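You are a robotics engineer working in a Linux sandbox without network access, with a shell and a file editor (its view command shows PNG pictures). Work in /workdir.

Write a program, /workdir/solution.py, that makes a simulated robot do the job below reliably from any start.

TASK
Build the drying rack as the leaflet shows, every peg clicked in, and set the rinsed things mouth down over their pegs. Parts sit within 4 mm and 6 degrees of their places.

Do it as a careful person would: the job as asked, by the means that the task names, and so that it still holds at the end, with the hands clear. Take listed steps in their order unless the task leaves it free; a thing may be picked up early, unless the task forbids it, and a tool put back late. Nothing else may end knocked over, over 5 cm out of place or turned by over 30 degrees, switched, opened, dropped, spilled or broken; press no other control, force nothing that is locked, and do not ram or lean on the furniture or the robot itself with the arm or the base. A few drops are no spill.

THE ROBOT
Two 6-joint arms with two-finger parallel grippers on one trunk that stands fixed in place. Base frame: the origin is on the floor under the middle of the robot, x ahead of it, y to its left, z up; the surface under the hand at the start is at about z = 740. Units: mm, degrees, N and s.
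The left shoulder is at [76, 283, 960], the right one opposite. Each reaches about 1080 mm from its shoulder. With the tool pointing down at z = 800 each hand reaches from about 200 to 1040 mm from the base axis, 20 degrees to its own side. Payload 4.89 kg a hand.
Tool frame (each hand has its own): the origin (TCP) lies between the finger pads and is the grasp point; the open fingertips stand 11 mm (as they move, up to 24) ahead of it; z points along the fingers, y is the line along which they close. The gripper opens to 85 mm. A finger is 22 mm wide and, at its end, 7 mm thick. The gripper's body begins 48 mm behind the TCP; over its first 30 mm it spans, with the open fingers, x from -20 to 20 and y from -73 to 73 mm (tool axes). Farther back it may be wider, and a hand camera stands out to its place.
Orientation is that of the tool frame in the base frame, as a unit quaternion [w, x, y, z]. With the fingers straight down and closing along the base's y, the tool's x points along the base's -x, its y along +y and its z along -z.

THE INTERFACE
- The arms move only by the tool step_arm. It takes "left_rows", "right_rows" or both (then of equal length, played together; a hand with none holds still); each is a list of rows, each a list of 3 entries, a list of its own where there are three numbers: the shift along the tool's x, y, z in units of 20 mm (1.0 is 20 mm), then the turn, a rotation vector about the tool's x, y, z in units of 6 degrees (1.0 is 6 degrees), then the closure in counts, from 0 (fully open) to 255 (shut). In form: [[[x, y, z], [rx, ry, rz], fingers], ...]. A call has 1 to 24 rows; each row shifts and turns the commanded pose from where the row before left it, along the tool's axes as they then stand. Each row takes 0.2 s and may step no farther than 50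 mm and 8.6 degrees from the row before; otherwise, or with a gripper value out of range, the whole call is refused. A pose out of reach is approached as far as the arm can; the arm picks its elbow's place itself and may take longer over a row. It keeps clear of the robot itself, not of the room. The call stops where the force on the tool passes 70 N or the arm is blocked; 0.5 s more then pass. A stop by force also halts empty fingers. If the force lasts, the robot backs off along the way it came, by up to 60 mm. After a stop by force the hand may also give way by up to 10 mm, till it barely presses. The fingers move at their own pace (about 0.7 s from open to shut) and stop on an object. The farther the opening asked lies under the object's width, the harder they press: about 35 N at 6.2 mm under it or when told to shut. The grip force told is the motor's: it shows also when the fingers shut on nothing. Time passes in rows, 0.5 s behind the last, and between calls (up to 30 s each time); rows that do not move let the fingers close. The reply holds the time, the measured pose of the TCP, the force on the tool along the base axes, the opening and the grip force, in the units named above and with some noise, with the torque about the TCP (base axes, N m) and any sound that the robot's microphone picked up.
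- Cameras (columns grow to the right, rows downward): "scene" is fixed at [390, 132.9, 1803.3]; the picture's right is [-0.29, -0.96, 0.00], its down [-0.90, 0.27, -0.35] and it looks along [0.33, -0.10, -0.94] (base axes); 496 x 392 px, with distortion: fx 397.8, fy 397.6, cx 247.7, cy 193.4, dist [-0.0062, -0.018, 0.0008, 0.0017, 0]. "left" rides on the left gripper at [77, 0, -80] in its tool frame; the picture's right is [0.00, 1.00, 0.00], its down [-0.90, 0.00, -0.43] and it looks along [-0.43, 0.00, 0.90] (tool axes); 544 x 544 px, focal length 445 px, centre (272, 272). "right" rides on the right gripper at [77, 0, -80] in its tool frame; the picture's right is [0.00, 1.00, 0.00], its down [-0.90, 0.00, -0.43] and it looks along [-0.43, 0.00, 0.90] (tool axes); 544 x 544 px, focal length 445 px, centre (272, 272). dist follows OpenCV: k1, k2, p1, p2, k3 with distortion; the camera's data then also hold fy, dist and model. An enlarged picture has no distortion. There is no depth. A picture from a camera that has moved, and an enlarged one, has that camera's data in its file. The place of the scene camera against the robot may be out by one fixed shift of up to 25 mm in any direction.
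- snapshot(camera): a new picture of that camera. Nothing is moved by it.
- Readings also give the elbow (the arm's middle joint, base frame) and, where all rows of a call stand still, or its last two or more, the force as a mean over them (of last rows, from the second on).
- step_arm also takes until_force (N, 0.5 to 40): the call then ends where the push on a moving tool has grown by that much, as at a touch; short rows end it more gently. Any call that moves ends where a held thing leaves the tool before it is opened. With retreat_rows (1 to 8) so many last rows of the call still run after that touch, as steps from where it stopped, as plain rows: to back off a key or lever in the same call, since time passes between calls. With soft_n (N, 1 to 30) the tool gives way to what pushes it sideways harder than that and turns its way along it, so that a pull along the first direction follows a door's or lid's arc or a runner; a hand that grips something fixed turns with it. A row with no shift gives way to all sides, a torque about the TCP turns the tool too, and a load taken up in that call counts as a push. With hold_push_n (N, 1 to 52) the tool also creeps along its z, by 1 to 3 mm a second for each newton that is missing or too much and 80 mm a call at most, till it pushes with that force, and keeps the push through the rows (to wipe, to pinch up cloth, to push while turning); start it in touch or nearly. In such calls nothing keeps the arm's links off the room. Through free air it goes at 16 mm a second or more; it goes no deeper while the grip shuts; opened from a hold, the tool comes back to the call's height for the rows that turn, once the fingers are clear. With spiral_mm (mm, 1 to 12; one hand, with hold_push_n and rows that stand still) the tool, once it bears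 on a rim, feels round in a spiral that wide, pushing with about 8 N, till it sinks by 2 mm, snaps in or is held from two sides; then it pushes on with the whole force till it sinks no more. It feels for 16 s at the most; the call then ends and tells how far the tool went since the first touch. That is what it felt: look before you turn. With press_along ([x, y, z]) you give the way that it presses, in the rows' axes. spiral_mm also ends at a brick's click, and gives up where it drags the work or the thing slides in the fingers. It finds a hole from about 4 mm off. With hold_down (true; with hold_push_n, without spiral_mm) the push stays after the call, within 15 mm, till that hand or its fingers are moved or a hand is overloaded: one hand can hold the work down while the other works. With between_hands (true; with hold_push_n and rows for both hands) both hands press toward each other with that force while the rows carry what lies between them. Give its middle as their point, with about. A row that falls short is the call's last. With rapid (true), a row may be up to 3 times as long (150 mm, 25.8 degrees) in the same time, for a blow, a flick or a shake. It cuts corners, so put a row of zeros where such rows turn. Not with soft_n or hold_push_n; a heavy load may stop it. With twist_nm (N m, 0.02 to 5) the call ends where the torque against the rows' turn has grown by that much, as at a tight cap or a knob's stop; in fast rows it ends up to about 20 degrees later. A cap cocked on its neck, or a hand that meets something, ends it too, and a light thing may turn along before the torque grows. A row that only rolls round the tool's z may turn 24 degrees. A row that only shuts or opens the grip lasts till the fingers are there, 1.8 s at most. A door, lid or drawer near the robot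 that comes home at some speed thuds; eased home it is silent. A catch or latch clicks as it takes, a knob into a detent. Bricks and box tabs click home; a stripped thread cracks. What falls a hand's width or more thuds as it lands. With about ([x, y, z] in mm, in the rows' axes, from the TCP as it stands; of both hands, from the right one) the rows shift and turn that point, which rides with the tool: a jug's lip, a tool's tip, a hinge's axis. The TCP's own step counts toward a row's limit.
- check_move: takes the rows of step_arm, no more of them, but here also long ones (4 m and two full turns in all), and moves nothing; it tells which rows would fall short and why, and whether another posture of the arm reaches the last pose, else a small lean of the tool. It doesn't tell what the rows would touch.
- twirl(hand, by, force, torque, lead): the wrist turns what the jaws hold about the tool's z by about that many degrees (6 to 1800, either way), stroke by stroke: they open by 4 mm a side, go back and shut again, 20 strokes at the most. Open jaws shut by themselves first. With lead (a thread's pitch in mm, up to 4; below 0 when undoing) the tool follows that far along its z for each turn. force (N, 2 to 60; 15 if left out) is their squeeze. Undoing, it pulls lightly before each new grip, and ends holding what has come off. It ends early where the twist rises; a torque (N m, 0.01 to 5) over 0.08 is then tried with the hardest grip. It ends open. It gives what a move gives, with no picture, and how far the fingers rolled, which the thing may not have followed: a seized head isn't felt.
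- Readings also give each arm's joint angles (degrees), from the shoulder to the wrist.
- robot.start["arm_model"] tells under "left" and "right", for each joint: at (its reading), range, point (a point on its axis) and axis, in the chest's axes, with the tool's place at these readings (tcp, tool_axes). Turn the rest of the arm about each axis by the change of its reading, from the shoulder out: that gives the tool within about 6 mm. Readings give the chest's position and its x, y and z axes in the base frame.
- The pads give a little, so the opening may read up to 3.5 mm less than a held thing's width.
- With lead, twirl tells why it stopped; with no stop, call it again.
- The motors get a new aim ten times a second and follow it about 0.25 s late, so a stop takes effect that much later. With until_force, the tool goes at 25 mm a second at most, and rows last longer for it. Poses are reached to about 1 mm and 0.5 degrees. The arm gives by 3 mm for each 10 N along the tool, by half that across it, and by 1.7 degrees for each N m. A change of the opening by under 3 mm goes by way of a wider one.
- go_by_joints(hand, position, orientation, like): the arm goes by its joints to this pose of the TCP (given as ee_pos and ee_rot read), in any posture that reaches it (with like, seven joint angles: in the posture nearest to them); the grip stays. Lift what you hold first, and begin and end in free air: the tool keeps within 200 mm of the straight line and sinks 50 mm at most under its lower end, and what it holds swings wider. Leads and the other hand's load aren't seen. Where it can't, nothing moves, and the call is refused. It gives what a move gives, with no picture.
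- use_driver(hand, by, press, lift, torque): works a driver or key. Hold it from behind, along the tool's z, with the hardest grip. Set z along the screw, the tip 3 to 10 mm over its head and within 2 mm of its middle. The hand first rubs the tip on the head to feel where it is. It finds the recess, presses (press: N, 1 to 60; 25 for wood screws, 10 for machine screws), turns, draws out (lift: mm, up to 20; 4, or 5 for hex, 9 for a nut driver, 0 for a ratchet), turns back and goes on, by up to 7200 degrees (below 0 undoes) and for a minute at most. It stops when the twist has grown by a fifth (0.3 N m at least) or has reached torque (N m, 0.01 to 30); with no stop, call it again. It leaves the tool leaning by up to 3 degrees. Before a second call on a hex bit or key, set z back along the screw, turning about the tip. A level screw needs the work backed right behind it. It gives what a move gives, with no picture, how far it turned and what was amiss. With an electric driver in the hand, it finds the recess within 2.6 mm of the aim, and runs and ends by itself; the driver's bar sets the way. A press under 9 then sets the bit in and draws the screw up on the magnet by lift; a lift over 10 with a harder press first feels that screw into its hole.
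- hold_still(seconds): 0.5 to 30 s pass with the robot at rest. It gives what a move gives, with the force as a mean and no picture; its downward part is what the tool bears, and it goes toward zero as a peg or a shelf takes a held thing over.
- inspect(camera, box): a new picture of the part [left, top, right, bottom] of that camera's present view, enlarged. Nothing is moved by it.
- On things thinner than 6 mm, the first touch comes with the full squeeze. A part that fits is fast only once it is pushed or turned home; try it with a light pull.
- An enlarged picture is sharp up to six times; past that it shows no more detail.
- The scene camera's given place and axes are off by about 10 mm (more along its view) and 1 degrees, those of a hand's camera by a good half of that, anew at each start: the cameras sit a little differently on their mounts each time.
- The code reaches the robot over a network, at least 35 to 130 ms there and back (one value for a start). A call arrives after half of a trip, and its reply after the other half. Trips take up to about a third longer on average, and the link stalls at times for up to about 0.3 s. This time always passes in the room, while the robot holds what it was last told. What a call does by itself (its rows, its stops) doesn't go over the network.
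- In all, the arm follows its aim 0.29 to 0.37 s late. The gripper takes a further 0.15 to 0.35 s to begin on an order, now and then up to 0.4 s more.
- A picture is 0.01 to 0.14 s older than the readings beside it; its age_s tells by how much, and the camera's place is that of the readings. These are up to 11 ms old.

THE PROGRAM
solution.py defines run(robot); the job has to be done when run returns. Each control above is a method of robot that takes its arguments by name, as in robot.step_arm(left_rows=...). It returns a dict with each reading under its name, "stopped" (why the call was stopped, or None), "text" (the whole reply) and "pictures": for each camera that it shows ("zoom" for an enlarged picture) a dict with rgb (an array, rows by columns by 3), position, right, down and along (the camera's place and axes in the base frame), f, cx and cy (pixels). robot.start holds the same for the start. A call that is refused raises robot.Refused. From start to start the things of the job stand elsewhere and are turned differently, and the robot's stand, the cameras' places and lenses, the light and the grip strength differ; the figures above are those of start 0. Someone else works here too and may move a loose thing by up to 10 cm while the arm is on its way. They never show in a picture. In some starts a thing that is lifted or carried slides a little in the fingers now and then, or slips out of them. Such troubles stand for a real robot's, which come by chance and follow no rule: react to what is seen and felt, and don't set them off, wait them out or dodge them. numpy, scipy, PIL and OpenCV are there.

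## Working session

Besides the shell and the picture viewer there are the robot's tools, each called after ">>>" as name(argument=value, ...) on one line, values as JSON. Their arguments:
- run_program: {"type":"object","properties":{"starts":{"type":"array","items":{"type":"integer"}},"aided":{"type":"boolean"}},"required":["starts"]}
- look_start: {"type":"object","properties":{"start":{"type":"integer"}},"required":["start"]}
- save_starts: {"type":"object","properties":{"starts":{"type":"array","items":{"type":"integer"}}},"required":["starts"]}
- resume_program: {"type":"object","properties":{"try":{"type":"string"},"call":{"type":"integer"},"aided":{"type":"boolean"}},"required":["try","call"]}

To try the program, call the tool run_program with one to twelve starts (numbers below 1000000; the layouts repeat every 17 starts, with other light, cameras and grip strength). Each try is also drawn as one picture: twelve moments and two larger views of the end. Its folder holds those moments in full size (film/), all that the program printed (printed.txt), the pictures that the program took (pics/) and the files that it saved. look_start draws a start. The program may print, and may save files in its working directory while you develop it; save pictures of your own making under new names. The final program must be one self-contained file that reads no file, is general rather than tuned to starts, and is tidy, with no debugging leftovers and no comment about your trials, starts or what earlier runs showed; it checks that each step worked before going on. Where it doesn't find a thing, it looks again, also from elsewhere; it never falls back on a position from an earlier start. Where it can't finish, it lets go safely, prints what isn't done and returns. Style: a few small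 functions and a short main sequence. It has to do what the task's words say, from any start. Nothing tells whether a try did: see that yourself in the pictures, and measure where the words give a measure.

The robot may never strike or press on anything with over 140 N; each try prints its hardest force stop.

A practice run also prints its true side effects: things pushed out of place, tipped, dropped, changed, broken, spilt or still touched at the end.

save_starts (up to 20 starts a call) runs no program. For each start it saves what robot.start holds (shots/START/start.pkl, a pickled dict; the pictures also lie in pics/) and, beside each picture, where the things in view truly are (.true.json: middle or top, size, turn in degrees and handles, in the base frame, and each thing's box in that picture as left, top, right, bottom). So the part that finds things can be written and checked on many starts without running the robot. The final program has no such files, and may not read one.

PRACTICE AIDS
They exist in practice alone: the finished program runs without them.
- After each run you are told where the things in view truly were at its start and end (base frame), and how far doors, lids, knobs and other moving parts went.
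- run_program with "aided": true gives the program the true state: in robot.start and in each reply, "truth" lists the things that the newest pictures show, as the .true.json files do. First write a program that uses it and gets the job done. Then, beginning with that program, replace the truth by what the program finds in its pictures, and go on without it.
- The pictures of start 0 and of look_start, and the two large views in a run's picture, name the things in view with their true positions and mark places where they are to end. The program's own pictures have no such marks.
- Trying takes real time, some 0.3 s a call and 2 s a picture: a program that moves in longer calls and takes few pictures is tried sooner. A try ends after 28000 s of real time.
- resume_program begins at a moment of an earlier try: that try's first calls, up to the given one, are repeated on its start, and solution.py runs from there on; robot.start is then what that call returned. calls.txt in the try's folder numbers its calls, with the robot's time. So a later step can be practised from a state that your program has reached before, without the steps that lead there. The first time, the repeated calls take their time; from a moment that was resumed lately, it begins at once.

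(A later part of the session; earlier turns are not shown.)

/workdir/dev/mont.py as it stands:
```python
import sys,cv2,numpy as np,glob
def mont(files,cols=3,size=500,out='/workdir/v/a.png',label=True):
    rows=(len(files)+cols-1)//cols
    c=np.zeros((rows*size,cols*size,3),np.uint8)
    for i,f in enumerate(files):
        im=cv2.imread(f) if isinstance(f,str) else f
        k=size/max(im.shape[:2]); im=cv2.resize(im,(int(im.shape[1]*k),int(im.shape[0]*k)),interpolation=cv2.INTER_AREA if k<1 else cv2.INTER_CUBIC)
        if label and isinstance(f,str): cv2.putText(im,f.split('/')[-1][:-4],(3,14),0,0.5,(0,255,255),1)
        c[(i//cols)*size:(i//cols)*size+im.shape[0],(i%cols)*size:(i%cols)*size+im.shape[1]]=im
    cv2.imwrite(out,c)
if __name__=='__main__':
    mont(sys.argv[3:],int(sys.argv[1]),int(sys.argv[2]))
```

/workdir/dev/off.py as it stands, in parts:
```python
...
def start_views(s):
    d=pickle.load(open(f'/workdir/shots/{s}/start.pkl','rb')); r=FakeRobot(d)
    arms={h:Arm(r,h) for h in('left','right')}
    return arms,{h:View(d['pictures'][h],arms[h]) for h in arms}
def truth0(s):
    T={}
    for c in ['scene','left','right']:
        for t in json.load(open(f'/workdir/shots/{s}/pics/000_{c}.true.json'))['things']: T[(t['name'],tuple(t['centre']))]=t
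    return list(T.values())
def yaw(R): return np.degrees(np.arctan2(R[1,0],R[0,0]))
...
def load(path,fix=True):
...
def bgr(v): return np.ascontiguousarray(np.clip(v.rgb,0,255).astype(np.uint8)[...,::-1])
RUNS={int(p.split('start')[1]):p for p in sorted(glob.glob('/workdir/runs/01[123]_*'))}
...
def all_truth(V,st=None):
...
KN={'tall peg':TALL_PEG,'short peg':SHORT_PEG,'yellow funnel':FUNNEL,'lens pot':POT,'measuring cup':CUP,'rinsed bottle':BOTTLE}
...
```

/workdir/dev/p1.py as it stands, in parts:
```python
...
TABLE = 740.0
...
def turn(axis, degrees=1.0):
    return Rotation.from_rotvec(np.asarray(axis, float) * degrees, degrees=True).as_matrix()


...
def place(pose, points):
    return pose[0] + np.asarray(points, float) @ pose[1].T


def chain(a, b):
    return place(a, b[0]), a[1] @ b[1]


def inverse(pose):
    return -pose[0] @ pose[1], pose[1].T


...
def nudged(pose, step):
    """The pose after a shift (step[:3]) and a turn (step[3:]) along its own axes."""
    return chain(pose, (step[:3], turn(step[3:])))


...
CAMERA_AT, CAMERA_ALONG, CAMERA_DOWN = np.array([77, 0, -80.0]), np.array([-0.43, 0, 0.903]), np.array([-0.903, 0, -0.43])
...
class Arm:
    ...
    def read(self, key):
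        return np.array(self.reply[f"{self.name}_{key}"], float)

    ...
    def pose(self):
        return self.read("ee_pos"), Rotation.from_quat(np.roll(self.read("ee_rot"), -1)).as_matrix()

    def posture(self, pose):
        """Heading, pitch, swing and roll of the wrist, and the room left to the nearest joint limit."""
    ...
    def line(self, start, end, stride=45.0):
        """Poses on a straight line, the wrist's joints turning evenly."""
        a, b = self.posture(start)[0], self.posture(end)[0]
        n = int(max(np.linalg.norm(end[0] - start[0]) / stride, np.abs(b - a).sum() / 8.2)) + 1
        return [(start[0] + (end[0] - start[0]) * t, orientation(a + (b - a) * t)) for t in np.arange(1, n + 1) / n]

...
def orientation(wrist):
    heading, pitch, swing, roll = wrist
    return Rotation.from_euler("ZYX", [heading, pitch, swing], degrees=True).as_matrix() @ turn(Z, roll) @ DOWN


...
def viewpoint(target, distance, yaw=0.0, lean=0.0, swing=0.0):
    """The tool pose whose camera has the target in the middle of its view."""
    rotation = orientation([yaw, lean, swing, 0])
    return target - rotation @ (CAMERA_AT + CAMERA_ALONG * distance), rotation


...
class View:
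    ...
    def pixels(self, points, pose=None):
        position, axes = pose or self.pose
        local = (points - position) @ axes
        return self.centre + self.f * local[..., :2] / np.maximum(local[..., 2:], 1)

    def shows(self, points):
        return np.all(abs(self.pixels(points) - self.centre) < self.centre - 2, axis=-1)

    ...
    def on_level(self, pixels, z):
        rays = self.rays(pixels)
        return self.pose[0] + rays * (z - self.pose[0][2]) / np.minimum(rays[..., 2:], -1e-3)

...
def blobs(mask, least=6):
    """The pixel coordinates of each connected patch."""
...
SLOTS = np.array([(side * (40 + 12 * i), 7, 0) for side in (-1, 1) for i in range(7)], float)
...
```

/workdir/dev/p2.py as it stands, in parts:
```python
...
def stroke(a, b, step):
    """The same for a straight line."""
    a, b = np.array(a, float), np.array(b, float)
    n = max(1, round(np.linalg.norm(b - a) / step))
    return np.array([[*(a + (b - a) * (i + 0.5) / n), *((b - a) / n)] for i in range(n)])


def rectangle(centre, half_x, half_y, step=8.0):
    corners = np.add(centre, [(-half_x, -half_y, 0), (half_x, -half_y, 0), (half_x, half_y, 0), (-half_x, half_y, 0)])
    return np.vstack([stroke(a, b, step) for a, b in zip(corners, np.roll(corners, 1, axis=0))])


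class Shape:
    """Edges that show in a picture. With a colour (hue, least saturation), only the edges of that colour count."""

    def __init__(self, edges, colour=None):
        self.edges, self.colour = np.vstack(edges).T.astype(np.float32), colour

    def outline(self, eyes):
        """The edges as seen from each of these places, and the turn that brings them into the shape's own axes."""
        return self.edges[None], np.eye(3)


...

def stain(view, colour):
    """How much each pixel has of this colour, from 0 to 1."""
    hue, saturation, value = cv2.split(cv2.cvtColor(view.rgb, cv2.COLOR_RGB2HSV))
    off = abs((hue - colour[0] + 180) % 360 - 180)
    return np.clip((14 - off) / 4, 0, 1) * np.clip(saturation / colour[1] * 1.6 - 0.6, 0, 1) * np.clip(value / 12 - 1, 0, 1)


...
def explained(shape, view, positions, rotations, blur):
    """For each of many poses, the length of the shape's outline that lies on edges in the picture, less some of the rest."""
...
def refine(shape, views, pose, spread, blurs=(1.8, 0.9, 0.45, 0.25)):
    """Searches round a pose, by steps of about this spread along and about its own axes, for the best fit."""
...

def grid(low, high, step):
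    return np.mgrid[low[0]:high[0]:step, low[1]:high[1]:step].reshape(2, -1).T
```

```bash
cd /workdir; cat >> dev/off.py <<'E'
def fixtures_truth(s,V):
    T=all_truth(V)+truth0(s)+truth0(s%17)+truth0(s%17+17)
    for v in V: T+=v.truth or []
    out={}
    for t in T:
        if t['name'] not in KN and 'size' in t: out.setdefault(t['name'],t)
    return out
E
cat > /tmp/a.py <<'E'
exec(open('/workdir/dev/off.py').read())
for s in sorted(RUNS):
    st,V=load(RUNS[s])
    print(s,'; '.join(f"{n} {t['centre']} {t['yaw']}"+(str(t['size']) if n not in('leaflet','job tray','drip tray') else '') for n,t in sorted(fixtures_truth(s,V).items()) if n!='peg deck'))
E
python /tmp/a.py
cat > /tmp/a.py <<'E'
exec(open('/workdir/dev/off.py').read())
ims=[]
for s in (17,21):
    st,V=load(RUNS[s]); S=[v for v in V if v.tag=='survey']; F=fixtures_truth(s,V)
    t=F['leaflet']; P=(np.array(t['centre'][:2]+[740.]),turn(Z,t['yaw']))
    # face from (y=-96.5,z=0) to (y=+96.5?,z=265)
    u,w=np.meshgrid(np.arange(-230,230,.6),np.arange(340,-20,-.6))
    L=np.hypot(185,265)
    pts=place(P,np.dstack([u,-96.5+w*185/L,w*265/L]))
    for i in (6,9,11):
        q=S[i].pixels(pts).astype(np.float32); ims.append(cv2.remap(bgr(S[i]),q[...,0],q[...,1],cv2.INTER_CUBIC))
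cv2.imwrite('v/a.png',np.vstack([np.hstack(ims[:2]),np.hstack(ims[3:5])]))
E
python /tmp/a.py
```

```text
17 drip tray [665.0, -38.0, 748.0] -90.0; job tray [686.0, 267.0, 749.0] -102.0; leaflet [952.0, -12.0, 873.0] -92.0
18 drip tray [615.0, -88.0, 748.0] -90.0; job tray [635.0, 218.0, 749.0] -102.0; leaflet [882.0, -89.0, 873.0] -91.0
19 drip tray [715.0, -88.0, 748.0] -90.0; job tray [736.0, 217.0, 749.0] -102.0; leaflet [955.0, -88.0, 873.0] -90.0
20 drip tray [615.0, -88.0, 748.0] -90.0
21 drip tray [477.0, -132.0, 748.0] -2.0; job tray [675.0, 182.0, 749.0] -102.0; leaflet [926.0, -142.0, 873.0] -81.0
22 drip tray [615.0, 12.0, 748.0] -90.0
23 drip tray [615.0, -38.0, 748.0] -90.0; job tray [628.0, 265.0, 749.0] -100.0; leaflet [885.0, -35.0, 873.0] -99.0
24 drip tray [665.0, -138.0, 748.0] -90.0; job tray [667.0, 185.0, 749.0] -98.0; leaflet [927.0, -138.0, 873.0] -95.0
25 drip tray [615.0, -88.0, 748.0] -90.0; job tray [569.0, -379.0, 746.0] -80.0
26 drip tray [665.0, -38.0, 748.0] -90.0; job tray [685.0, -313.0, 746.0] -78.0; leaflet [943.0, -69.0, 873.0] -95.0
27 drip tray [615.0, -88.0, 748.0] -90.0; job tray [635.0, 247.0, 749.0] -100.0; leaflet [867.0, -65.0, 873.0] -95.0
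28 drip tray [715.0, -38.0, 748.0] -90.0
29 drip tray [665.0, -188.0, 748.0] -90.0; job tray [685.0, 119.0, 749.0] -100.0; leaflet [905.0, -188.0, 873.0] -90.0
30 drip tray [615.0, 12.0, 748.0] -90.0
31 drip tray [567.0, -151.0, 748.0] 11.0
32 drip tray [665.0, -38.0, 748.0] -90.0
33 drip tray [615.0, -88.0, 748.0] -90.0; job tray [636.0, 217.0, 749.0] -102.0; leaflet [903.0, -98.0, 873.0] -95.0
```

View /workdir/v/a.png

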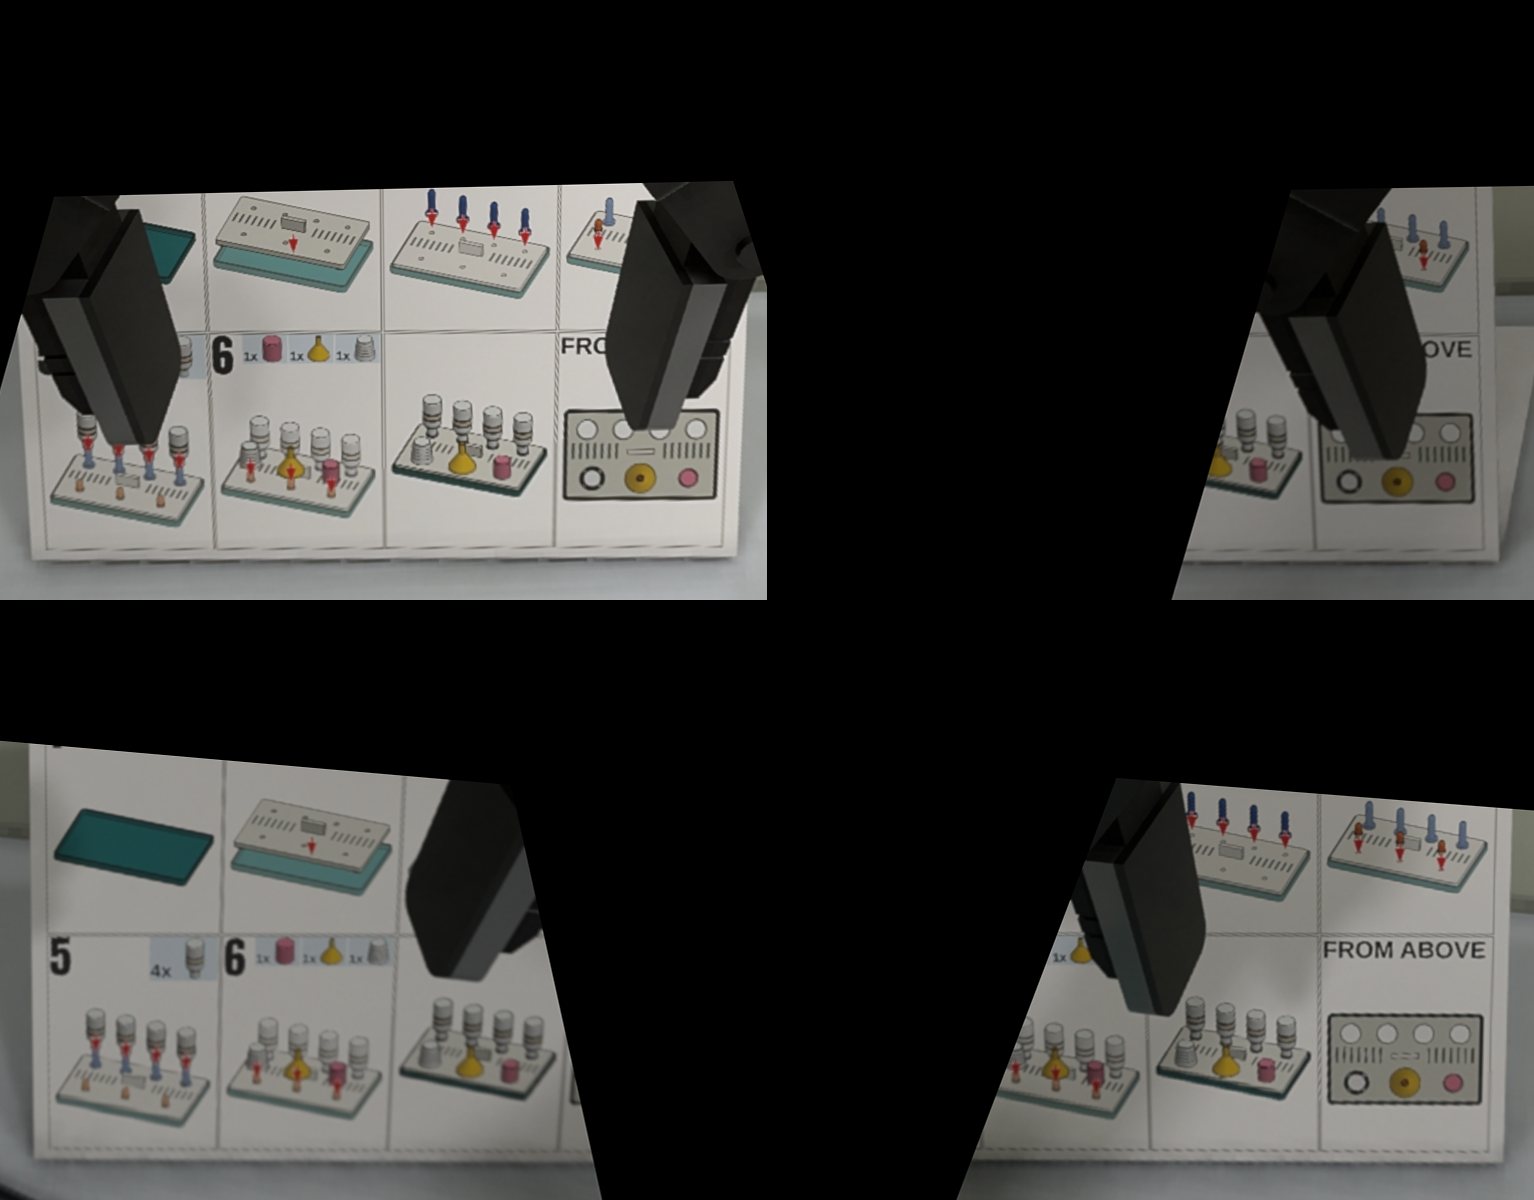

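```bash
cd /workdir; cat > /tmp/a.py <<'E'
exec(open('/workdir/dev/off.py').read())
def leaf(slope,inset=0):
    up=np.array([0,np.cos(np.radians(slope)),np.sin(np.radians(slope))]); o=np.array([0,0,0])
    return up
for s in (17,21,18,23,26,29):
    st,V=load(RUNS[s]); S=[v for v in V if v.tag=='survey']; F=fixtures_truth(s,V)
    t=F['leaflet']; P=(np.array(t['centre'][:2]+[740.]),turn(Z,t['yaw']))
    sh=Shape([stroke((u,0,0),(u,0,280),8) for u in (-210,-201.5,-101,0,101,201.5,210)]+[stroke((-210,0,w),(210,0,w),8) for w in (0,8,135)])
    P2=chain(P,(np.array([0,-96.5,0]),turn(X,-29)))
    f=refine(sh,S,P2,np.array([2,2,2,1.5,.3,.5]),(3,1.8,.9,.45,.25))
    r=chain(inverse(P),f); print(s,r[0],Rotation.from_matrix(r[1]).as_euler('xyz',degrees=True))
    if s==21:
        u,w=np.meshgrid(np.arange(-230,230,.4),np.arange(300,-20,-.4))
        pts=place(f,np.dstack([u,0*u,w])); ims=[]
        for i in (6,9):
            q=S[i].pixels(pts).astype(np.float32); ims.append(cv2.remap(bgr(S[i]),q[...,0],q[...,1],cv2.INTER_CUBIC))
        im=np.hstack([ims[0][:,:575],ims[1][:,575:]]); im=cv2.convertScaleAbs(im,alpha=1.4)
        for a in (-210,-200,-100,0,100,200,210): cv2.line(im,(int((a+230)/.4),775),(int((a+230)/.4),800),(0,0,255))
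        for a in range(0,300,10): cv2.line(im,(0,int((300-a)/.4)),(30 if a%50==0 else 15,int((300-a)/.4)),(0,0,255))
        cv2.imwrite('v/a.png',im)
E
python /tmp/a.py
```

```text
17 [  0.01 -98.76  -3.12] [-28.97  -0.05  -0.14]
21 [  0.18 -97.98  -2.64] [-28.8   -0.05  -0.38]
18 [ -0.68 -96.93   5.86] [-30.95   0.2   -0.04]
23 [  -1.29 -100.17   -2.05] [-29.73   0.06  -0.52]
26 [ -0.2  -99.81  -1.81] [-29.49   0.03   0.12]
29 [  0.43 -97.31   5.99] [-31.2    0.03  -0.03]
```

View /workdir/v/a.png

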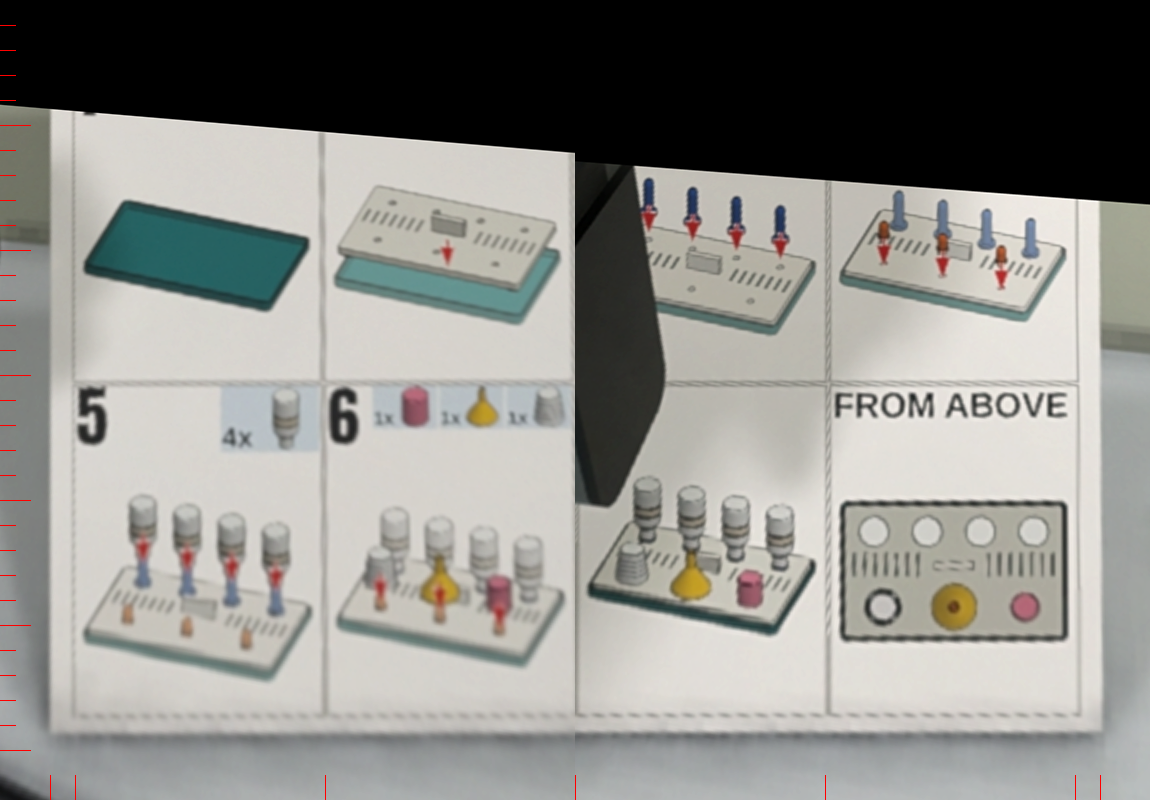

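```bash
cd /workdir; cat > /tmp/a.py <<'E'
exec(open('/workdir/dev/off.py').read())
def rect(v,P,z,hx,hy,r=.4,g=.45):
    u,w=np.meshgrid(np.arange(-hx,hx,r),np.arange(hy,-hy,-r))
    q=v.pixels(place(P,np.dstack([u,w,0*u+z-740]))).astype(np.float32)
    im=cv2.remap((255*(bgr(v)/255.)**g).astype(np.uint8),q[...,0],q[...,1],cv2.INTER_CUBIC)
    for a in range(-150,151,10):
        cv2.line(im,(int((a+hx)/r),0),(int((a+hx)/r),20 if a%50==0 else 8),(0,0,255)); cv2.line(im,(0,int((hy-a)/r)),(20 if a%50==0 else 8,int((hy-a)/r)),(0,0,255))
    return im
s=18
st,V=load(RUNS[s]); S=[v for v in V if v.tag=='survey']; F=fixtures_truth(s,V)
t=F['job tray']; P=(np.array(t['centre'][:2]+[740.]),turn(Z,t['yaw']))
print(S[2].pose[0],S[8].pose[0],P[0])
cv2.imwrite('v/a.png',np.hstack([rect(S[2],P,752,155,145),rect(S[8],P,758,155,145)]))
E
python /tmp/a.py
```

```text
[ 394.68  201.32 1129.87] [ 654.98  200.13 1131.07] [635. 218. 740.]
```

View /workdir/v/a.png

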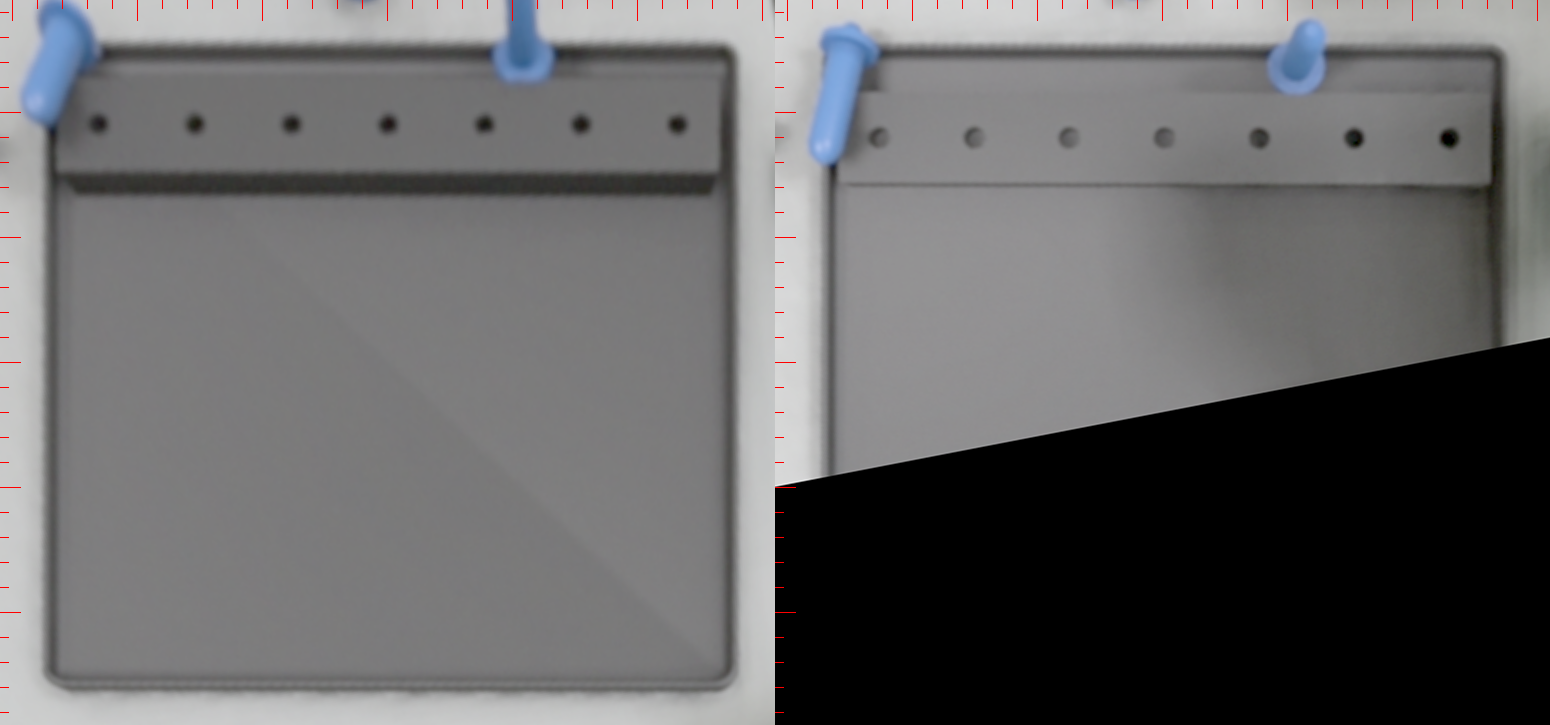

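```bash
cd /workdir; cat >> dev/off.py <<'E'
def rect(v,P,z,hx,hy,r=.4,g=.6):
    u,w=np.meshgrid(np.arange(-hx,hx,r),np.arange(hy,-hy,-r))
    q=v.pixels(place(P,np.dstack([u,w,0*u+z-P[0][2]]))).astype(np.float32)
    im=cv2.remap((255*(bgr(v)/255.)**g).astype(np.uint8),q[...,0],q[...,1],cv2.INTER_CUBIC)
    for a in range(-150,151,10):
        cv2.line(im,(int((a+hx)/r),0),(int((a+hx)/r),20 if a%50==0 else 8),(0,0,255)); cv2.line(im,(0,int((hy-a)/r)),(20 if a%50==0 else 8,int((hy-a)/r)),(0,0,255))
    return im
E
cat > /tmp/a.py <<'E'
exec(open('/workdir/dev/off.py').read())
ims=[]
for s in (18,26):
    st,V=load(RUNS[s]); S=[v for v in V if v.tag=='tray']; F=fixtures_truth(s,V)
    t=F['drip tray']; P=(np.array(t['centre'][:2]+[740.]),turn(Z,t['yaw']))
    print([ (v.pose[0]-P[0])@P[1] for v in S])
    ims.append(np.hstack([rect(v,P,756,140,90,.33) for v in S]))
cv2.imwrite('v/a.png',np.vstack(ims))
E
python /tmp/a.py
```

```text
[array([ -67.14, -147.31,  383.93]), array([  42.08, -147.8 ,  383.93])]
[array([ -71.64, -139.77,  389.77]), array([  37.35, -142.37,  389.97])]
```

View /workdir/v/a.png

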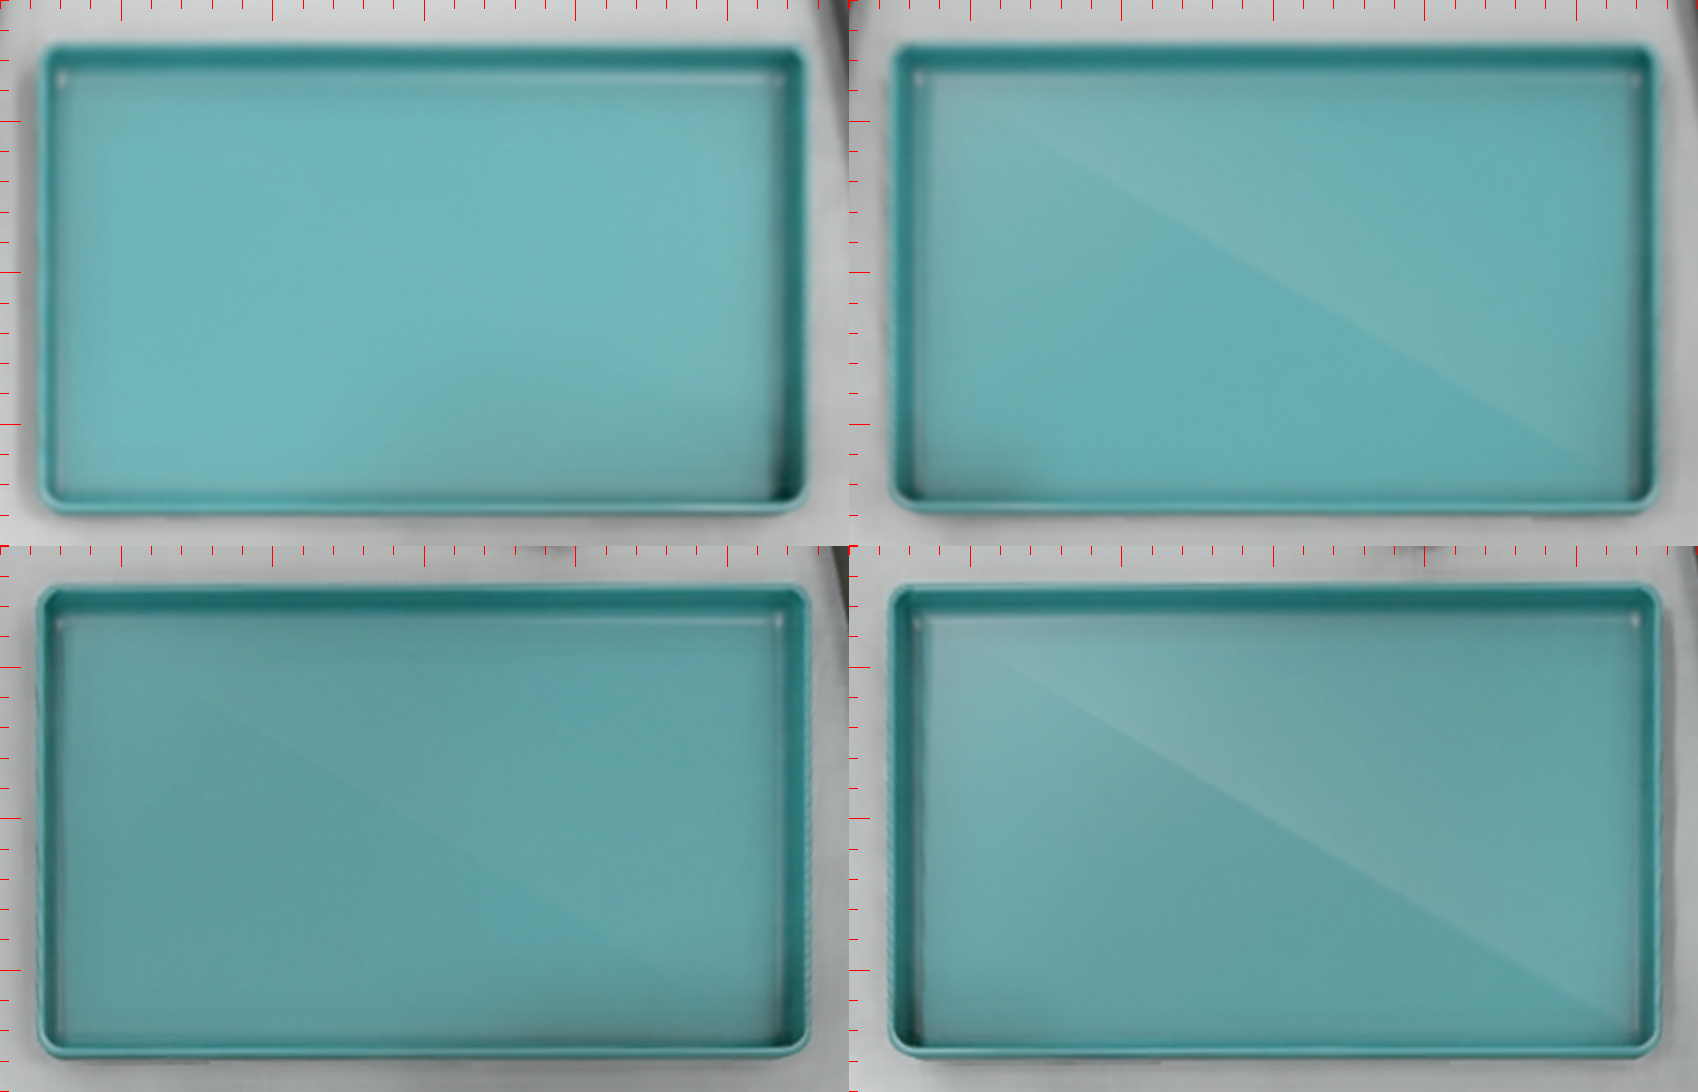

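```bash
cd /workdir; python - <<'E'
s=open('dev/p2.py').read()
s=s.replace('''class Shape:
    """Edges that show in a picture. With a colour (hue, least saturation), only the edges of that colour count."""

    def __init__(self, edges, colour=None):
        self.edges, self.colour = np.vstack(edges).T.astype(np.float32), colour
''','''def grid(low, high, step):
    return np.mgrid[low[0]:high[0] + 0.01:step, low[1]:high[1] + 0.01:step].reshape(2, -1).T


def slab(centre, half_x, half_y):
    return np.pad(grid((-half_x, -half_y), (half_x, half_y), 1.0), ((0, 0), (0, 1))) + centre


def tray_skin(half_x, half_y, rim):
    points = slab(4 * Z, half_x, half_y)
    points[(abs(points[:, 0]) > half_x - 4.5) | (abs(points[:, 1]) > half_y - 4.5), 2] = rim
    return points


class Shape:
    """A fixture: edges that show in a picture and points on its upper side.

    With a colour (hue, least saturation), only the edges of that colour count.
    """

    def __init__(self, edges, skin, colour=None):
        self.edges, self.skin, self.colour = np.vstack(edges).T.astype(np.float32), np.vstack(skin), colour
''')
s=s[:s.index('\n\ndef grid(low, high, step):\n    return np.mgrid[low[0]:high[0]:step')]
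s=s.replace('''def stain(view''','''SLOPE = np.array([0, 0.5, 0.866])
LEAFLET = Shape([stroke((x, 0, 3), (x, 0, 3) + 280 * SLOPE, 20) for x in (-210, -201, -101, 0, 101, 201, 210)]
                + [stroke((-210, 0, 3) + up * SLOPE, (210, 0, 3) + up * SLOPE, 20) for up in (0, 7, 140)],
                [(x, y, min(4 + 1.732 * y, 265)) for x, y in grid((-210, 0), (210, 195), 1.0)])
DRIP_TRAY = Shape([rectangle(15 * Z, 127, 77)], [tray_skin(128, 78, 16)], (180, 0.3))
PLAIN_TRAY = Shape([rectangle(11 * Z, 114, 129, 16)], [tray_skin(114, 129, 12)])
BAR_TRAY = Shape([rectangle(11 * Z, 139, 129, 16), rectangle((0, 90, 18), 131, 18, 16)],
                 [tray_skin(139, 129, 12), slab((0, 90, 18), 131, 18)])


def stain(view''')
s+='''

def locate(shape, views, area, headings):
    """The best match for a fixture that stands on the table in this area, and the length of outline found."""
    spots, guesses = np.column_stack([area, np.full(len(area), TABLE)]), []
    for rotation in turn(Z, np.array(headings)[:, None]):
        scores = np.zeros(len(spots))
        for view in views:
            near = np.flatnonzero(np.linalg.norm(spots - view.on_level(view.centre, TABLE), axis=1) < 330)
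            if len(near):
                scores[near] += explained(shape, view, spots[near], np.tile(rotation, (len(near), 1, 1)), 6).clip(0)
        guesses.append((scores.max(), spots[scores.argmax()], rotation))
    fits = [refine(shape, views, guess[1:], np.array([4, 4, 0, 0, 0, 2]), (4, 2, 0.5))
            for guess in sorted(guesses, key=lambda guess: -guess[0])[:4]]
    scores = [sum(explained(shape, view, fit[0][None], fit[1][None], 1)[0].clip(0) for view in views) for fit in fits]
    return fits[np.argmax(scores)], max(scores)
'''
open('dev/p2.py','w').write(s)
E
cat > /tmp/a.py <<'E'
exec(open('/workdir/dev/off.py').read())
import time
cv2.setNumThreads(1)
for s in map(int,sys.argv[1:]):
    st,V=load(RUNS[s]); S=[v for v in V if v.tag=='survey']; F=fixtures_truth(s,V); out=f'{s}'
    for nm,sh,vs,area,hs in (('leaf',LEAFLET,S,grid((600,-500),(1050,500),12),range(-114,-65,4)),('bar',BAR_TRAY,S,grid((400,-600),(950,600),12),range(0,360,6)),('plain',PLAIN_TRAY,S,grid((400,-600),(950,600),12),range(0,180,6)),('drip',DRIP_TRAY,[v for v in V if v.tag=='tray'],grid((350,-400),(900,400),12),range(0,180,6))):
        t0=time.time(); p,sc=locate(sh,vs,area,hs); c=place(p,(0,96.5,0)) if nm=='leaf' else p[0]
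        out+=f' | {nm} {c[0]:.1f} {c[1]:.1f} {yaw(p[1]):.1f} s{sc:.0f} {time.time()-t0:.0f}s'
    print(out,flush=True)
E
(python /tmp/a.py 17 18 19 20 21 22 23 25 > /tmp/o1 & python /tmp/a.py 26 27 28 29 30 31 32 33 > /tmp/o2; wait); cat /tmp/o1 /tmp/o2
```

```text
17 | leaf 954.1 -12.5 -92.1 s1614 2s | bar 721.5 -32.3 -90.1 s784 4s | plain 681.5 -313.0 101.5 s1058 1s | drip 665.0 -37.9 89.9 s1110 0s
18 | leaf 882.7 -88.6 -91.1 s3044 2s | bar 634.5 217.6 -101.9 s2464 4s | plain 634.0 -362.1 102.0 s1501 1s | drip 613.3 -86.8 90.0 s1266 0s
19 | leaf 955.9 -88.3 -90.2 s2261 2s | bar 735.1 217.4 -102.1 s2721 4s | plain 740.7 -87.5 -0.2 s1117 1s | drip 713.6 -86.8 89.7 s1140 0s
20 | leaf 885.4 -95.1 -79.6 s2049 2s | bar 633.7 221.3 -99.7 s2024 4s | plain 633.8 -362.1 102.1 s1113 1s | drip 613.6 -86.6 90.1 s1199 0s
21 | leaf 922.6 -143.1 -81.5 s1262 2s | bar 675.2 181.6 -102.0 s2588 4s | plain 686.6 -413.2 102.0 s1297 1s | drip 476.9 -130.9 -2.0 s1167 0s
22 | leaf 877.5 -36.4 -90.2 s2478 2s | bar 645.9 11.2 90.3 s803 4s | plain 633.3 -261.8 101.9 s1019 1s | drip 613.1 12.5 89.9 s1159 0s
23 | leaf 885.8 -35.0 -99.6 s1539 2s | bar 628.2 265.5 -99.9 s1959 4s | plain 633.4 -312.4 102.0 s869 1s | drip 613.8 -37.5 90.1 s1100 0s
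25 | leaf 889.0 -104.3 -85.9 s1842 2s | bar 635.6 216.2 -101.9 s2165 4s | plain 570.2 -379.3 99.9 s1432 1s | drip 615.0 -89.9 90.2 s1122 0s
26 | leaf 944.6 -68.7 -94.9 s1587 2s | bar 673.0 -301.0 11.6 s697 4s | plain 685.5 -312.8 101.9 s1454 1s | drip 664.8 -39.1 90.2 s1082 0s
27 | leaf 869.0 -66.0 -95.0 s1492 2s | bar 636.3 245.6 -99.9 s1571 4s | plain 634.3 -363.8 99.6 s1064 1s | drip 615.2 -90.6 89.9 s1053 0s
28 | leaf 988.5 -38.4 -90.5 s1899 2s | bar 751.1 -37.4 89.8 s1320 4s | plain 734.2 -312.5 101.9 s1755 1s | drip 714.1 -37.4 89.8 s1012 0s
29 | leaf 905.8 -188.5 -90.0 s2047 2s | bar 684.6 118.0 -99.7 s2325 4s | plain 687.7 -192.5 0.1 s1166 1s | drip 664.2 -188.5 89.7 s1128 0s
30 | leaf 878.5 33.8 -96.6 s1760 2s | bar 652.4 17.8 89.6 s853 4s | plain 631.5 -267.4 98.8 s1142 1s | drip 615.0 13.6 89.9 s1149 0s
31 | leaf 907.5 -138.4 -90.0 s1949 2s | bar 686.2 166.6 -102.8 s2199 4s | plain 685.0 -409.5 100.2 s1439 1s | drip 567.1 -151.0 11.0 s1135 0s
32 | leaf 938.6 -5.5 -85.2 s2431 2s | bar 701.5 -35.8 90.9 s1347 4s | plain 685.3 -311.7 -0.0 s1653 1s | drip 664.2 -36.6 90.0 s1181 0s
33 | leaf 905.7 -98.2 -94.6 s1740 2s | bar 636.2 217.4 -102.0 s1896 4s | plain 636.1 -363.9 102.1 s1309 1s | drip 614.9 -88.7 90.1 s1174 0s
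```

```bash
cd /workdir; cat > /tmp/a.py <<'E'
exec(open('/workdir/dev/off.py').read())
for s in (18,25,27,22,30):
    st,V=load(RUNS[s]); S=[v for v in V if v.tag=='tray']
    t=[t for t in truth0(s) if t['name']=='drip tray'][0]; t2=[t for t in (V[-1].truth or [])+all_truth(V) if t['name']=='drip tray']
    P=(np.array(t['centre'][:2]+[740.]),turn(Z,t['yaw']))
    print(s,t['centre'],[x['centre'] for x in t2],[[x['centre'] for x in v.truth or [] if x['name']=='drip tray'] for v in S],[refine(DRIP_TRAY,[v],P,np.array([2,2,0,0,0,1]))[0]-P[0] for v in S], chain(inverse(S[0].stated),S[0].pose)[0])
v=V[3]; print(v.stated, v.tool)
d=pickle.load(open(RUNS[s]+'/data.pkl','rb'))['views'][3]['pic']; print({k:v for k,v in d.items() if k!='rgb'})
E
python /tmp/a.py
```

```text
18 [615.0, -88.0, 748.0] [[615.0, -88.0, 748.0], [615.0, -88.0, 748.0]] [[[615.0, -88.0, 748.0]], [[615.0, -88.0, 748.0]]] [array([-1.72,  1.02,  0.  ]), array([-1.57,  1.3 ,  0.  ])] [-3.4  -7.79 -7.6 ]
25 [615.0, -88.0, 748.0] [[615.0, -88.0, 748.0], [615.0, -88.0, 748.0]] [[[615.0, -88.0, 748.0]], [[615.0, -88.0, 748.0]]] [array([-0.04, -0.73,  0.  ]), array([-1.  , -1.91,  0.  ])] [ 0.72 -2.77 -0.52]
27 [615.0, -88.0, 748.0] [[615.0, -88.0, 748.0], [615.0, -88.0, 748.0]] [[[615.0, -88.0, 748.0]], [[615.0, -88.0, 748.0]]] [array([ 0.57, -2.77,  0.  ]), array([ 0.38, -0.04,  0.  ])] [ 4.12 -1.47  5.03]
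22 [615.0, 12.0, 748.0] [[615.0, 12.0, 748.0], [615.0, 12.0, 748.0]] [[[615.0, 12.0, 748.0]], [[615.0, 12.0, 748.0]]] [array([-1.86,  0.62,  0.  ]), array([-1.43, -1.77,  0.  ])] [-2.99 -5.75  4.41]
30 [615.0, 12.0, 748.0] [[615.0, 12.0, 748.0], [615.0, 12.0, 748.0]] [[[615.0, 12.0, 748.0]], [[615.0, 12.0, 748.0]]] [array([-0.06,  1.76,  0.  ]), array([ 0.03, -0.92,  0.  ])] [-3.28 -5.78 -2.96]
(array([349.4, 274.8, 967.6]), array([[ 0.12,  0.8 ,  0.6 ],
       [ 0.92, -0.31,  0.23],
       [ 0.37,  0.52, -0.77]])) (array([440.5, 288.3, 904.3]), array([[-0.97,  0.12,  0.2 ],
       [ 0.18,  0.92,  0.34],
       [-0.14,  0.37, -0.92]]))
{'position': array([349.4, 274.8, 967.6]), 'right': array([0.12, 0.92, 0.37]), 'down': array([ 0.8 , -0.31,  0.52]), 'along': array([ 0.6 ,  0.23, -0.77]), 'f': 445.0, 'cx': 272.0, 'cy': 272.0, 'age_s': 0.022}
```

```bash
cd /workdir; python - <<'E'
s=open('dev/p2.py').read()
s=s.replace('''    """A fixture: edges that show in a picture and points on its upper side.

    With a colour (hue, least saturation), only the edges of that colour count.
    """

    def __init__(self, edges, skin, colour=None):
        self.edges, self.skin, self.colour = np.vstack(edges).T.astype(np.float32), np.vstack(skin), colour
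''','''    """A fixture: the edges that show in a picture, and points on its upper side."""

    colour = None

    def __init__(self, edges, skin):
        self.edges, self.skin = np.vstack(edges).T.astype(np.float32), np.vstack(skin)
''')
s=s.replace('''DRIP_TRAY = Shape([rectangle(15 * Z, 127, 77)], [tray_skin(128, 78, 16)], (180, 0.3))
''','')
s+='''

def dark_spots(views, area):
    """The spots of the area where most pictures show something dark on the table."""
    spots, votes = np.column_stack([area, np.full(len(area), TABLE)]), np.zeros(len(area))
    for view in views:
        shown = np.flatnonzero(view.shows(spots))
        u, v = view.pixels(spots[shown]).astype(int).T
        votes[shown] += np.sign(0.55 * np.percentile(view.gray, 90) - cv2.blur(view.gray, (91, 91))[v, u])
    return area[votes > 0]


def spot_drip_tray(view):
    """The pose of the largest teal patch, and whether it has the drip tray's size. None if there is no large one."""
    teal = cv2.morphologyEx(np.uint8(stain(view, (180, 0.25)) > 0.5), cv2.MORPH_OPEN, np.ones((7, 7)))
    pixels = max(blobs(teal, 6000), key=len, default=None)
    if pixels is None:
        return None
    middle, size, degrees = cv2.minAreaRect(np.float32(view.on_level(pixels, TABLE + 15)[:, :2]))
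    return (np.array([*middle, TABLE]), turn(Z, degrees + 90 * (size[0] < size[1]))), np.allclose(sorted(size), (154, 254), atol=3)
'''
open('dev/p2.py','w').write(s)
E
cat > /tmp/a.py <<'E'
exec(open('/workdir/dev/off.py').read())
import time
cv2.setNumThreads(1)
for s in map(int,sys.argv[1:]):
    st,V=load(RUNS[s]); S=[v for v in V if v.tag=='survey']; F=fixtures_truth(s,V); out=f'{s}'
    area=dark_spots(S,grid((400,-600),(950,600),10))
    t0=time.time(); p,sc=locate(BAR_TRAY,S,area,range(0,360,5)); c=p[0]; out+=f' {len(area)} | bar {c[0]:.1f} {c[1]:.1f} {yaw(p[1]):.1f} s{sc:.0f} {time.time()-t0:.0f}s'
    p,sc=locate(PLAIN_TRAY,S,area[np.linalg.norm(area-c[:2],axis=1)>230],range(0,180,5)); c=p[0]; out+=f' | plain {c[0]:.1f} {c[1]:.1f} {yaw(p[1]):.1f} s{sc:.0f}'
    for v in V:
        if v.tag=='tray':
            r=spot_drip_tray(v); out+=f" | {(r[0][0]-F['drip tray']['centre'])[:2].round(1)} {yaw(r[0][1]):.1f} {r[1]}"
    print(out,flush=True)
E
(python /tmp/a.py 17 18 19 20 21 22 23 25 > /tmp/o1 & python /tmp/a.py 26 27 28 29 30 31 32 33 > /tmp/o2; wait); cat /tmp/o1 /tmp/o2
```

```text
17 1366 | bar 686.2 267.1 -101.9 s1910 2s | plain 681.5 -313.0 101.5 s1061 | [ 0.  -0.8] 89.9 False | [ 0.1 -1.1] 89.9 False
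18 1541 | bar 634.5 217.6 -101.9 s2464 2s | plain 633.9 -362.1 102.0 s1502 | [-1.4  0.2] 89.9 False | [-1.1 -0.2] 90.0 False
19 1481 | bar 735.1 217.3 -102.1 s2721 2s | plain 694.4 -408.3 98.4 s912 | [-0.8  0.3] 89.9 False | [-0.4  0.6] 89.9 False
20 1488 | bar 633.7 221.3 -99.7 s2023 2s | plain 633.8 -362.1 102.1 s1113 | [-1.5  0.5] 90.2 False | [-1.5  0.1] 90.1 False
21 1573 | bar 675.2 181.6 -102.0 s2589 2s | plain 686.6 -413.2 102.0 s1296 | [ 0.8 -0.3] 178.2 False | [ 0.4 -0.4] 178.2 False
22 1471 | bar 617.3 329.2 -104.4 s2073 2s | plain 633.5 -261.9 101.7 s1025 | [-0.9 -0.3] 89.8 False | [-0.8 -0.6] 89.9 False
23 1422 | bar 628.2 265.5 -99.8 s1960 2s | plain 633.4 -312.4 102.0 s869 | [-0.7 -0.5] 90.0 False | [-0.7 -0.2] 90.1 False
25 1475 | bar 635.6 216.2 -101.9 s2165 2s | plain 570.2 -379.3 99.9 s1433 | [ 0.3 -1.4] 90.1 False | [-0.2 -0.6] 90.1 False
26 1369 | bar 698.6 291.6 -103.4 s1758 2s | plain 685.5 -312.9 101.9 s1457 | [-0.2 -0. ] 90.1 False | [-0.  -0.4] 90.1 False
27 1517 | bar 636.3 245.7 -100.0 s1573 2s | plain 633.6 -363.8 99.4 s1071 | [ 0.6 -1.4] 89.6 False | [ 0.6 -1.4] 90.0 False
28 1425 | bar 738.1 291.1 -106.8 s2109 2s | plain 734.1 -312.6 101.9 s1757 | [-0.8 -0.5] 90.0 False | [-0.6 -0.8] 90.0 False
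29 1551 | bar 684.6 118.3 -99.7 s2327 3s | plain 685.6 -464.6 102.2 s1018 | [-0.4  0.4] 89.9 False | [0.  0.6] 89.8 False
30 1503 | bar 636.3 317.6 -102.1 s1692 3s | plain 631.6 -267.3 98.9 s1147 | [-0.6  0.9] 89.9 False | [-0.1  0.4] 90.0 False
31 1529 | bar 686.1 166.7 -102.8 s2191 3s | plain 685.0 -409.5 100.2 s1440 | [ 1.6 -0.8] 11.3 False | [ 0.8 -0.7] 11.1 False
32 1401 | bar 673.6 266.8 -100.3 s2670 3s | plain 685.3 -311.5 0.1 s1645 | [0.2 0.6] 90.0 False | [ 0.2 -0.2] 90.0 False
33 1456 | bar 636.2 217.4 -102.0 s1896 3s | plain 636.2 -363.9 102.0 s1318 | [0.5 0.6] 90.1 False | [0.2 0.3] 90.0 False
```

```bash
cd /workdir; cat > /tmp/a.py <<'E'
exec(open('/workdir/dev/off.py').read())
arms,_=start_views(0); rng=np.random.default_rng(1)
mount=(CAMERA_AT,np.column_stack([Y,CAMERA_DOWN,CAMERA_ALONG]))
def vp(deck,c,side=1,head=0):
    d,yw,lean,sw,ox,oy=c
    R=orientation([yw*side+head,lean,sw*side,0]); cam=R@mount[1]
    return viewpoint(deck+cam@[ox*side,oy,0],d,yw*side+head,lean,sw*side)
def pix(tool,deck,x):
    cam=nudged(chain(tool,mount),x[:6]); l=place(inverse(cam),place(nudged(deck,x[6:]),SLOTS)); return 445*l[:,:2]/l[:,2:]
DECKS=[(np.zeros(3),turn(Z,a)) for a in(-90,-60,0)]
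def info(c,deck):
    tool=vp(np.zeros(3),c); p=pix(tool,deck,np.zeros(12))
    ok=np.all(abs(p)<250,1)&~((p[:,1]>60)&(abs(p[:,0])>140))
    if ok.sum()<9: return np.zeros((12,12))
    J=np.stack([(pix(tool,deck,e*1e-3)-p)[ok].ravel()/1e-3 for e in np.eye(12)],1)
    C=np.eye(len(J))*.15**2+J[:,:6]@np.diag([.1,.1,.1,.03,.03,.03])**2@J[:,:6].T+J[:,6:9]@J[:,6:9].T*.1**2
    return J.T@np.linalg.solve(C,J)
def cost(Is):
    r=[]
    for I in Is:
        C=np.linalg.inv(I+np.eye(12)*1e-4)[:6,:6]
        for q in ([0,0,250],[0,60,120],[150,-100,400]):
            G=np.hstack([np.eye(3),-np.cross(np.eye(3),q).T*np.pi/180*-1]); r.append(np.trace(G@C@G.T))
    return np.sqrt(np.mean(r))
def feasible(c):
    for arm,ds in((arms['left'],[(600,200),(720,400),(600,400),(720,130)]),(arms['right'],[(477,-132),(715,-38),(615,12),(665,-188)])):
        for d in ds:
            d=np.array([*d,760.]); h=np.degrees(np.arctan2(d[1]-arm.base[1],d[0]-arm.base[0]))
            p=vp(d,c,arm.side,h)
            if arm.posture(p)[1]<8 or p[0][2]<885 or p[0][0]-d[0]>70 or place(p,(0,0,-250))[0]-d[0]>110 or place(p,CAMERA_AT)[0]-d[0]>110: return False
    return True
old=[(300,0,25,0,0,0),(290,55,0,0,0,0),(270,0,-8,22,0,0),(290,-55,0,0,0,0),(270,0,12,-25,0,0)]
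print(cost([sum(info(c,d) for c in old) for d in DECKS]))
cands=[c for c in product((250,300,380),(-70,-35,0,35,70),(-15,0,15,30),(-25,0,25),(-70,0,70),(-30,0,70)) if rng.random()<.5 and feasible(c)]
print(len(cands)); I=np.array([[info(c,d) for d in DECKS] for c in cands])
for n in (6,8):
    ch=list(rng.choice(len(cands),n))
    for it in range(3):
        for k in range(n):
            rest=I[ch].sum(0)-I[ch[k]]; ch[k]=min(range(len(cands)),key=lambda i:cost(rest+I[i]))
    print(n,cost(I[ch].sum(0)),[cands[i] for i in ch])
E
time python /tmp/a.py
```

```text
0.527164584540486
361
6 0.26172949418275426 [(250, -70, 30, 25, 70, -30), (250, 70, -15, 25, 70, 70), (250, -35, -15, -25, -70, 70), (300, 70, 30, -25, 0, 70), (300, 35, -15, 25, -70, 70), (300, -70, -15, 0, -70, -30)]
8 0.2209698195413718 [(300, 70, 30, -25, 0, 70), (250, 70, -15, 25, 70, 70), (250, -35, -15, -25, -70, 70), (250, -70, 30, 25, 70, -30), (300, -70, -15, 0, -70, -30), (250, -70, 30, 0, -70, 70), (300, 35, -15, 25, -70, 70), (300, 70, 30, -25, 70, 0)]
real	0m5.481s
user	0m5.521s
sys	0m0.156s
```

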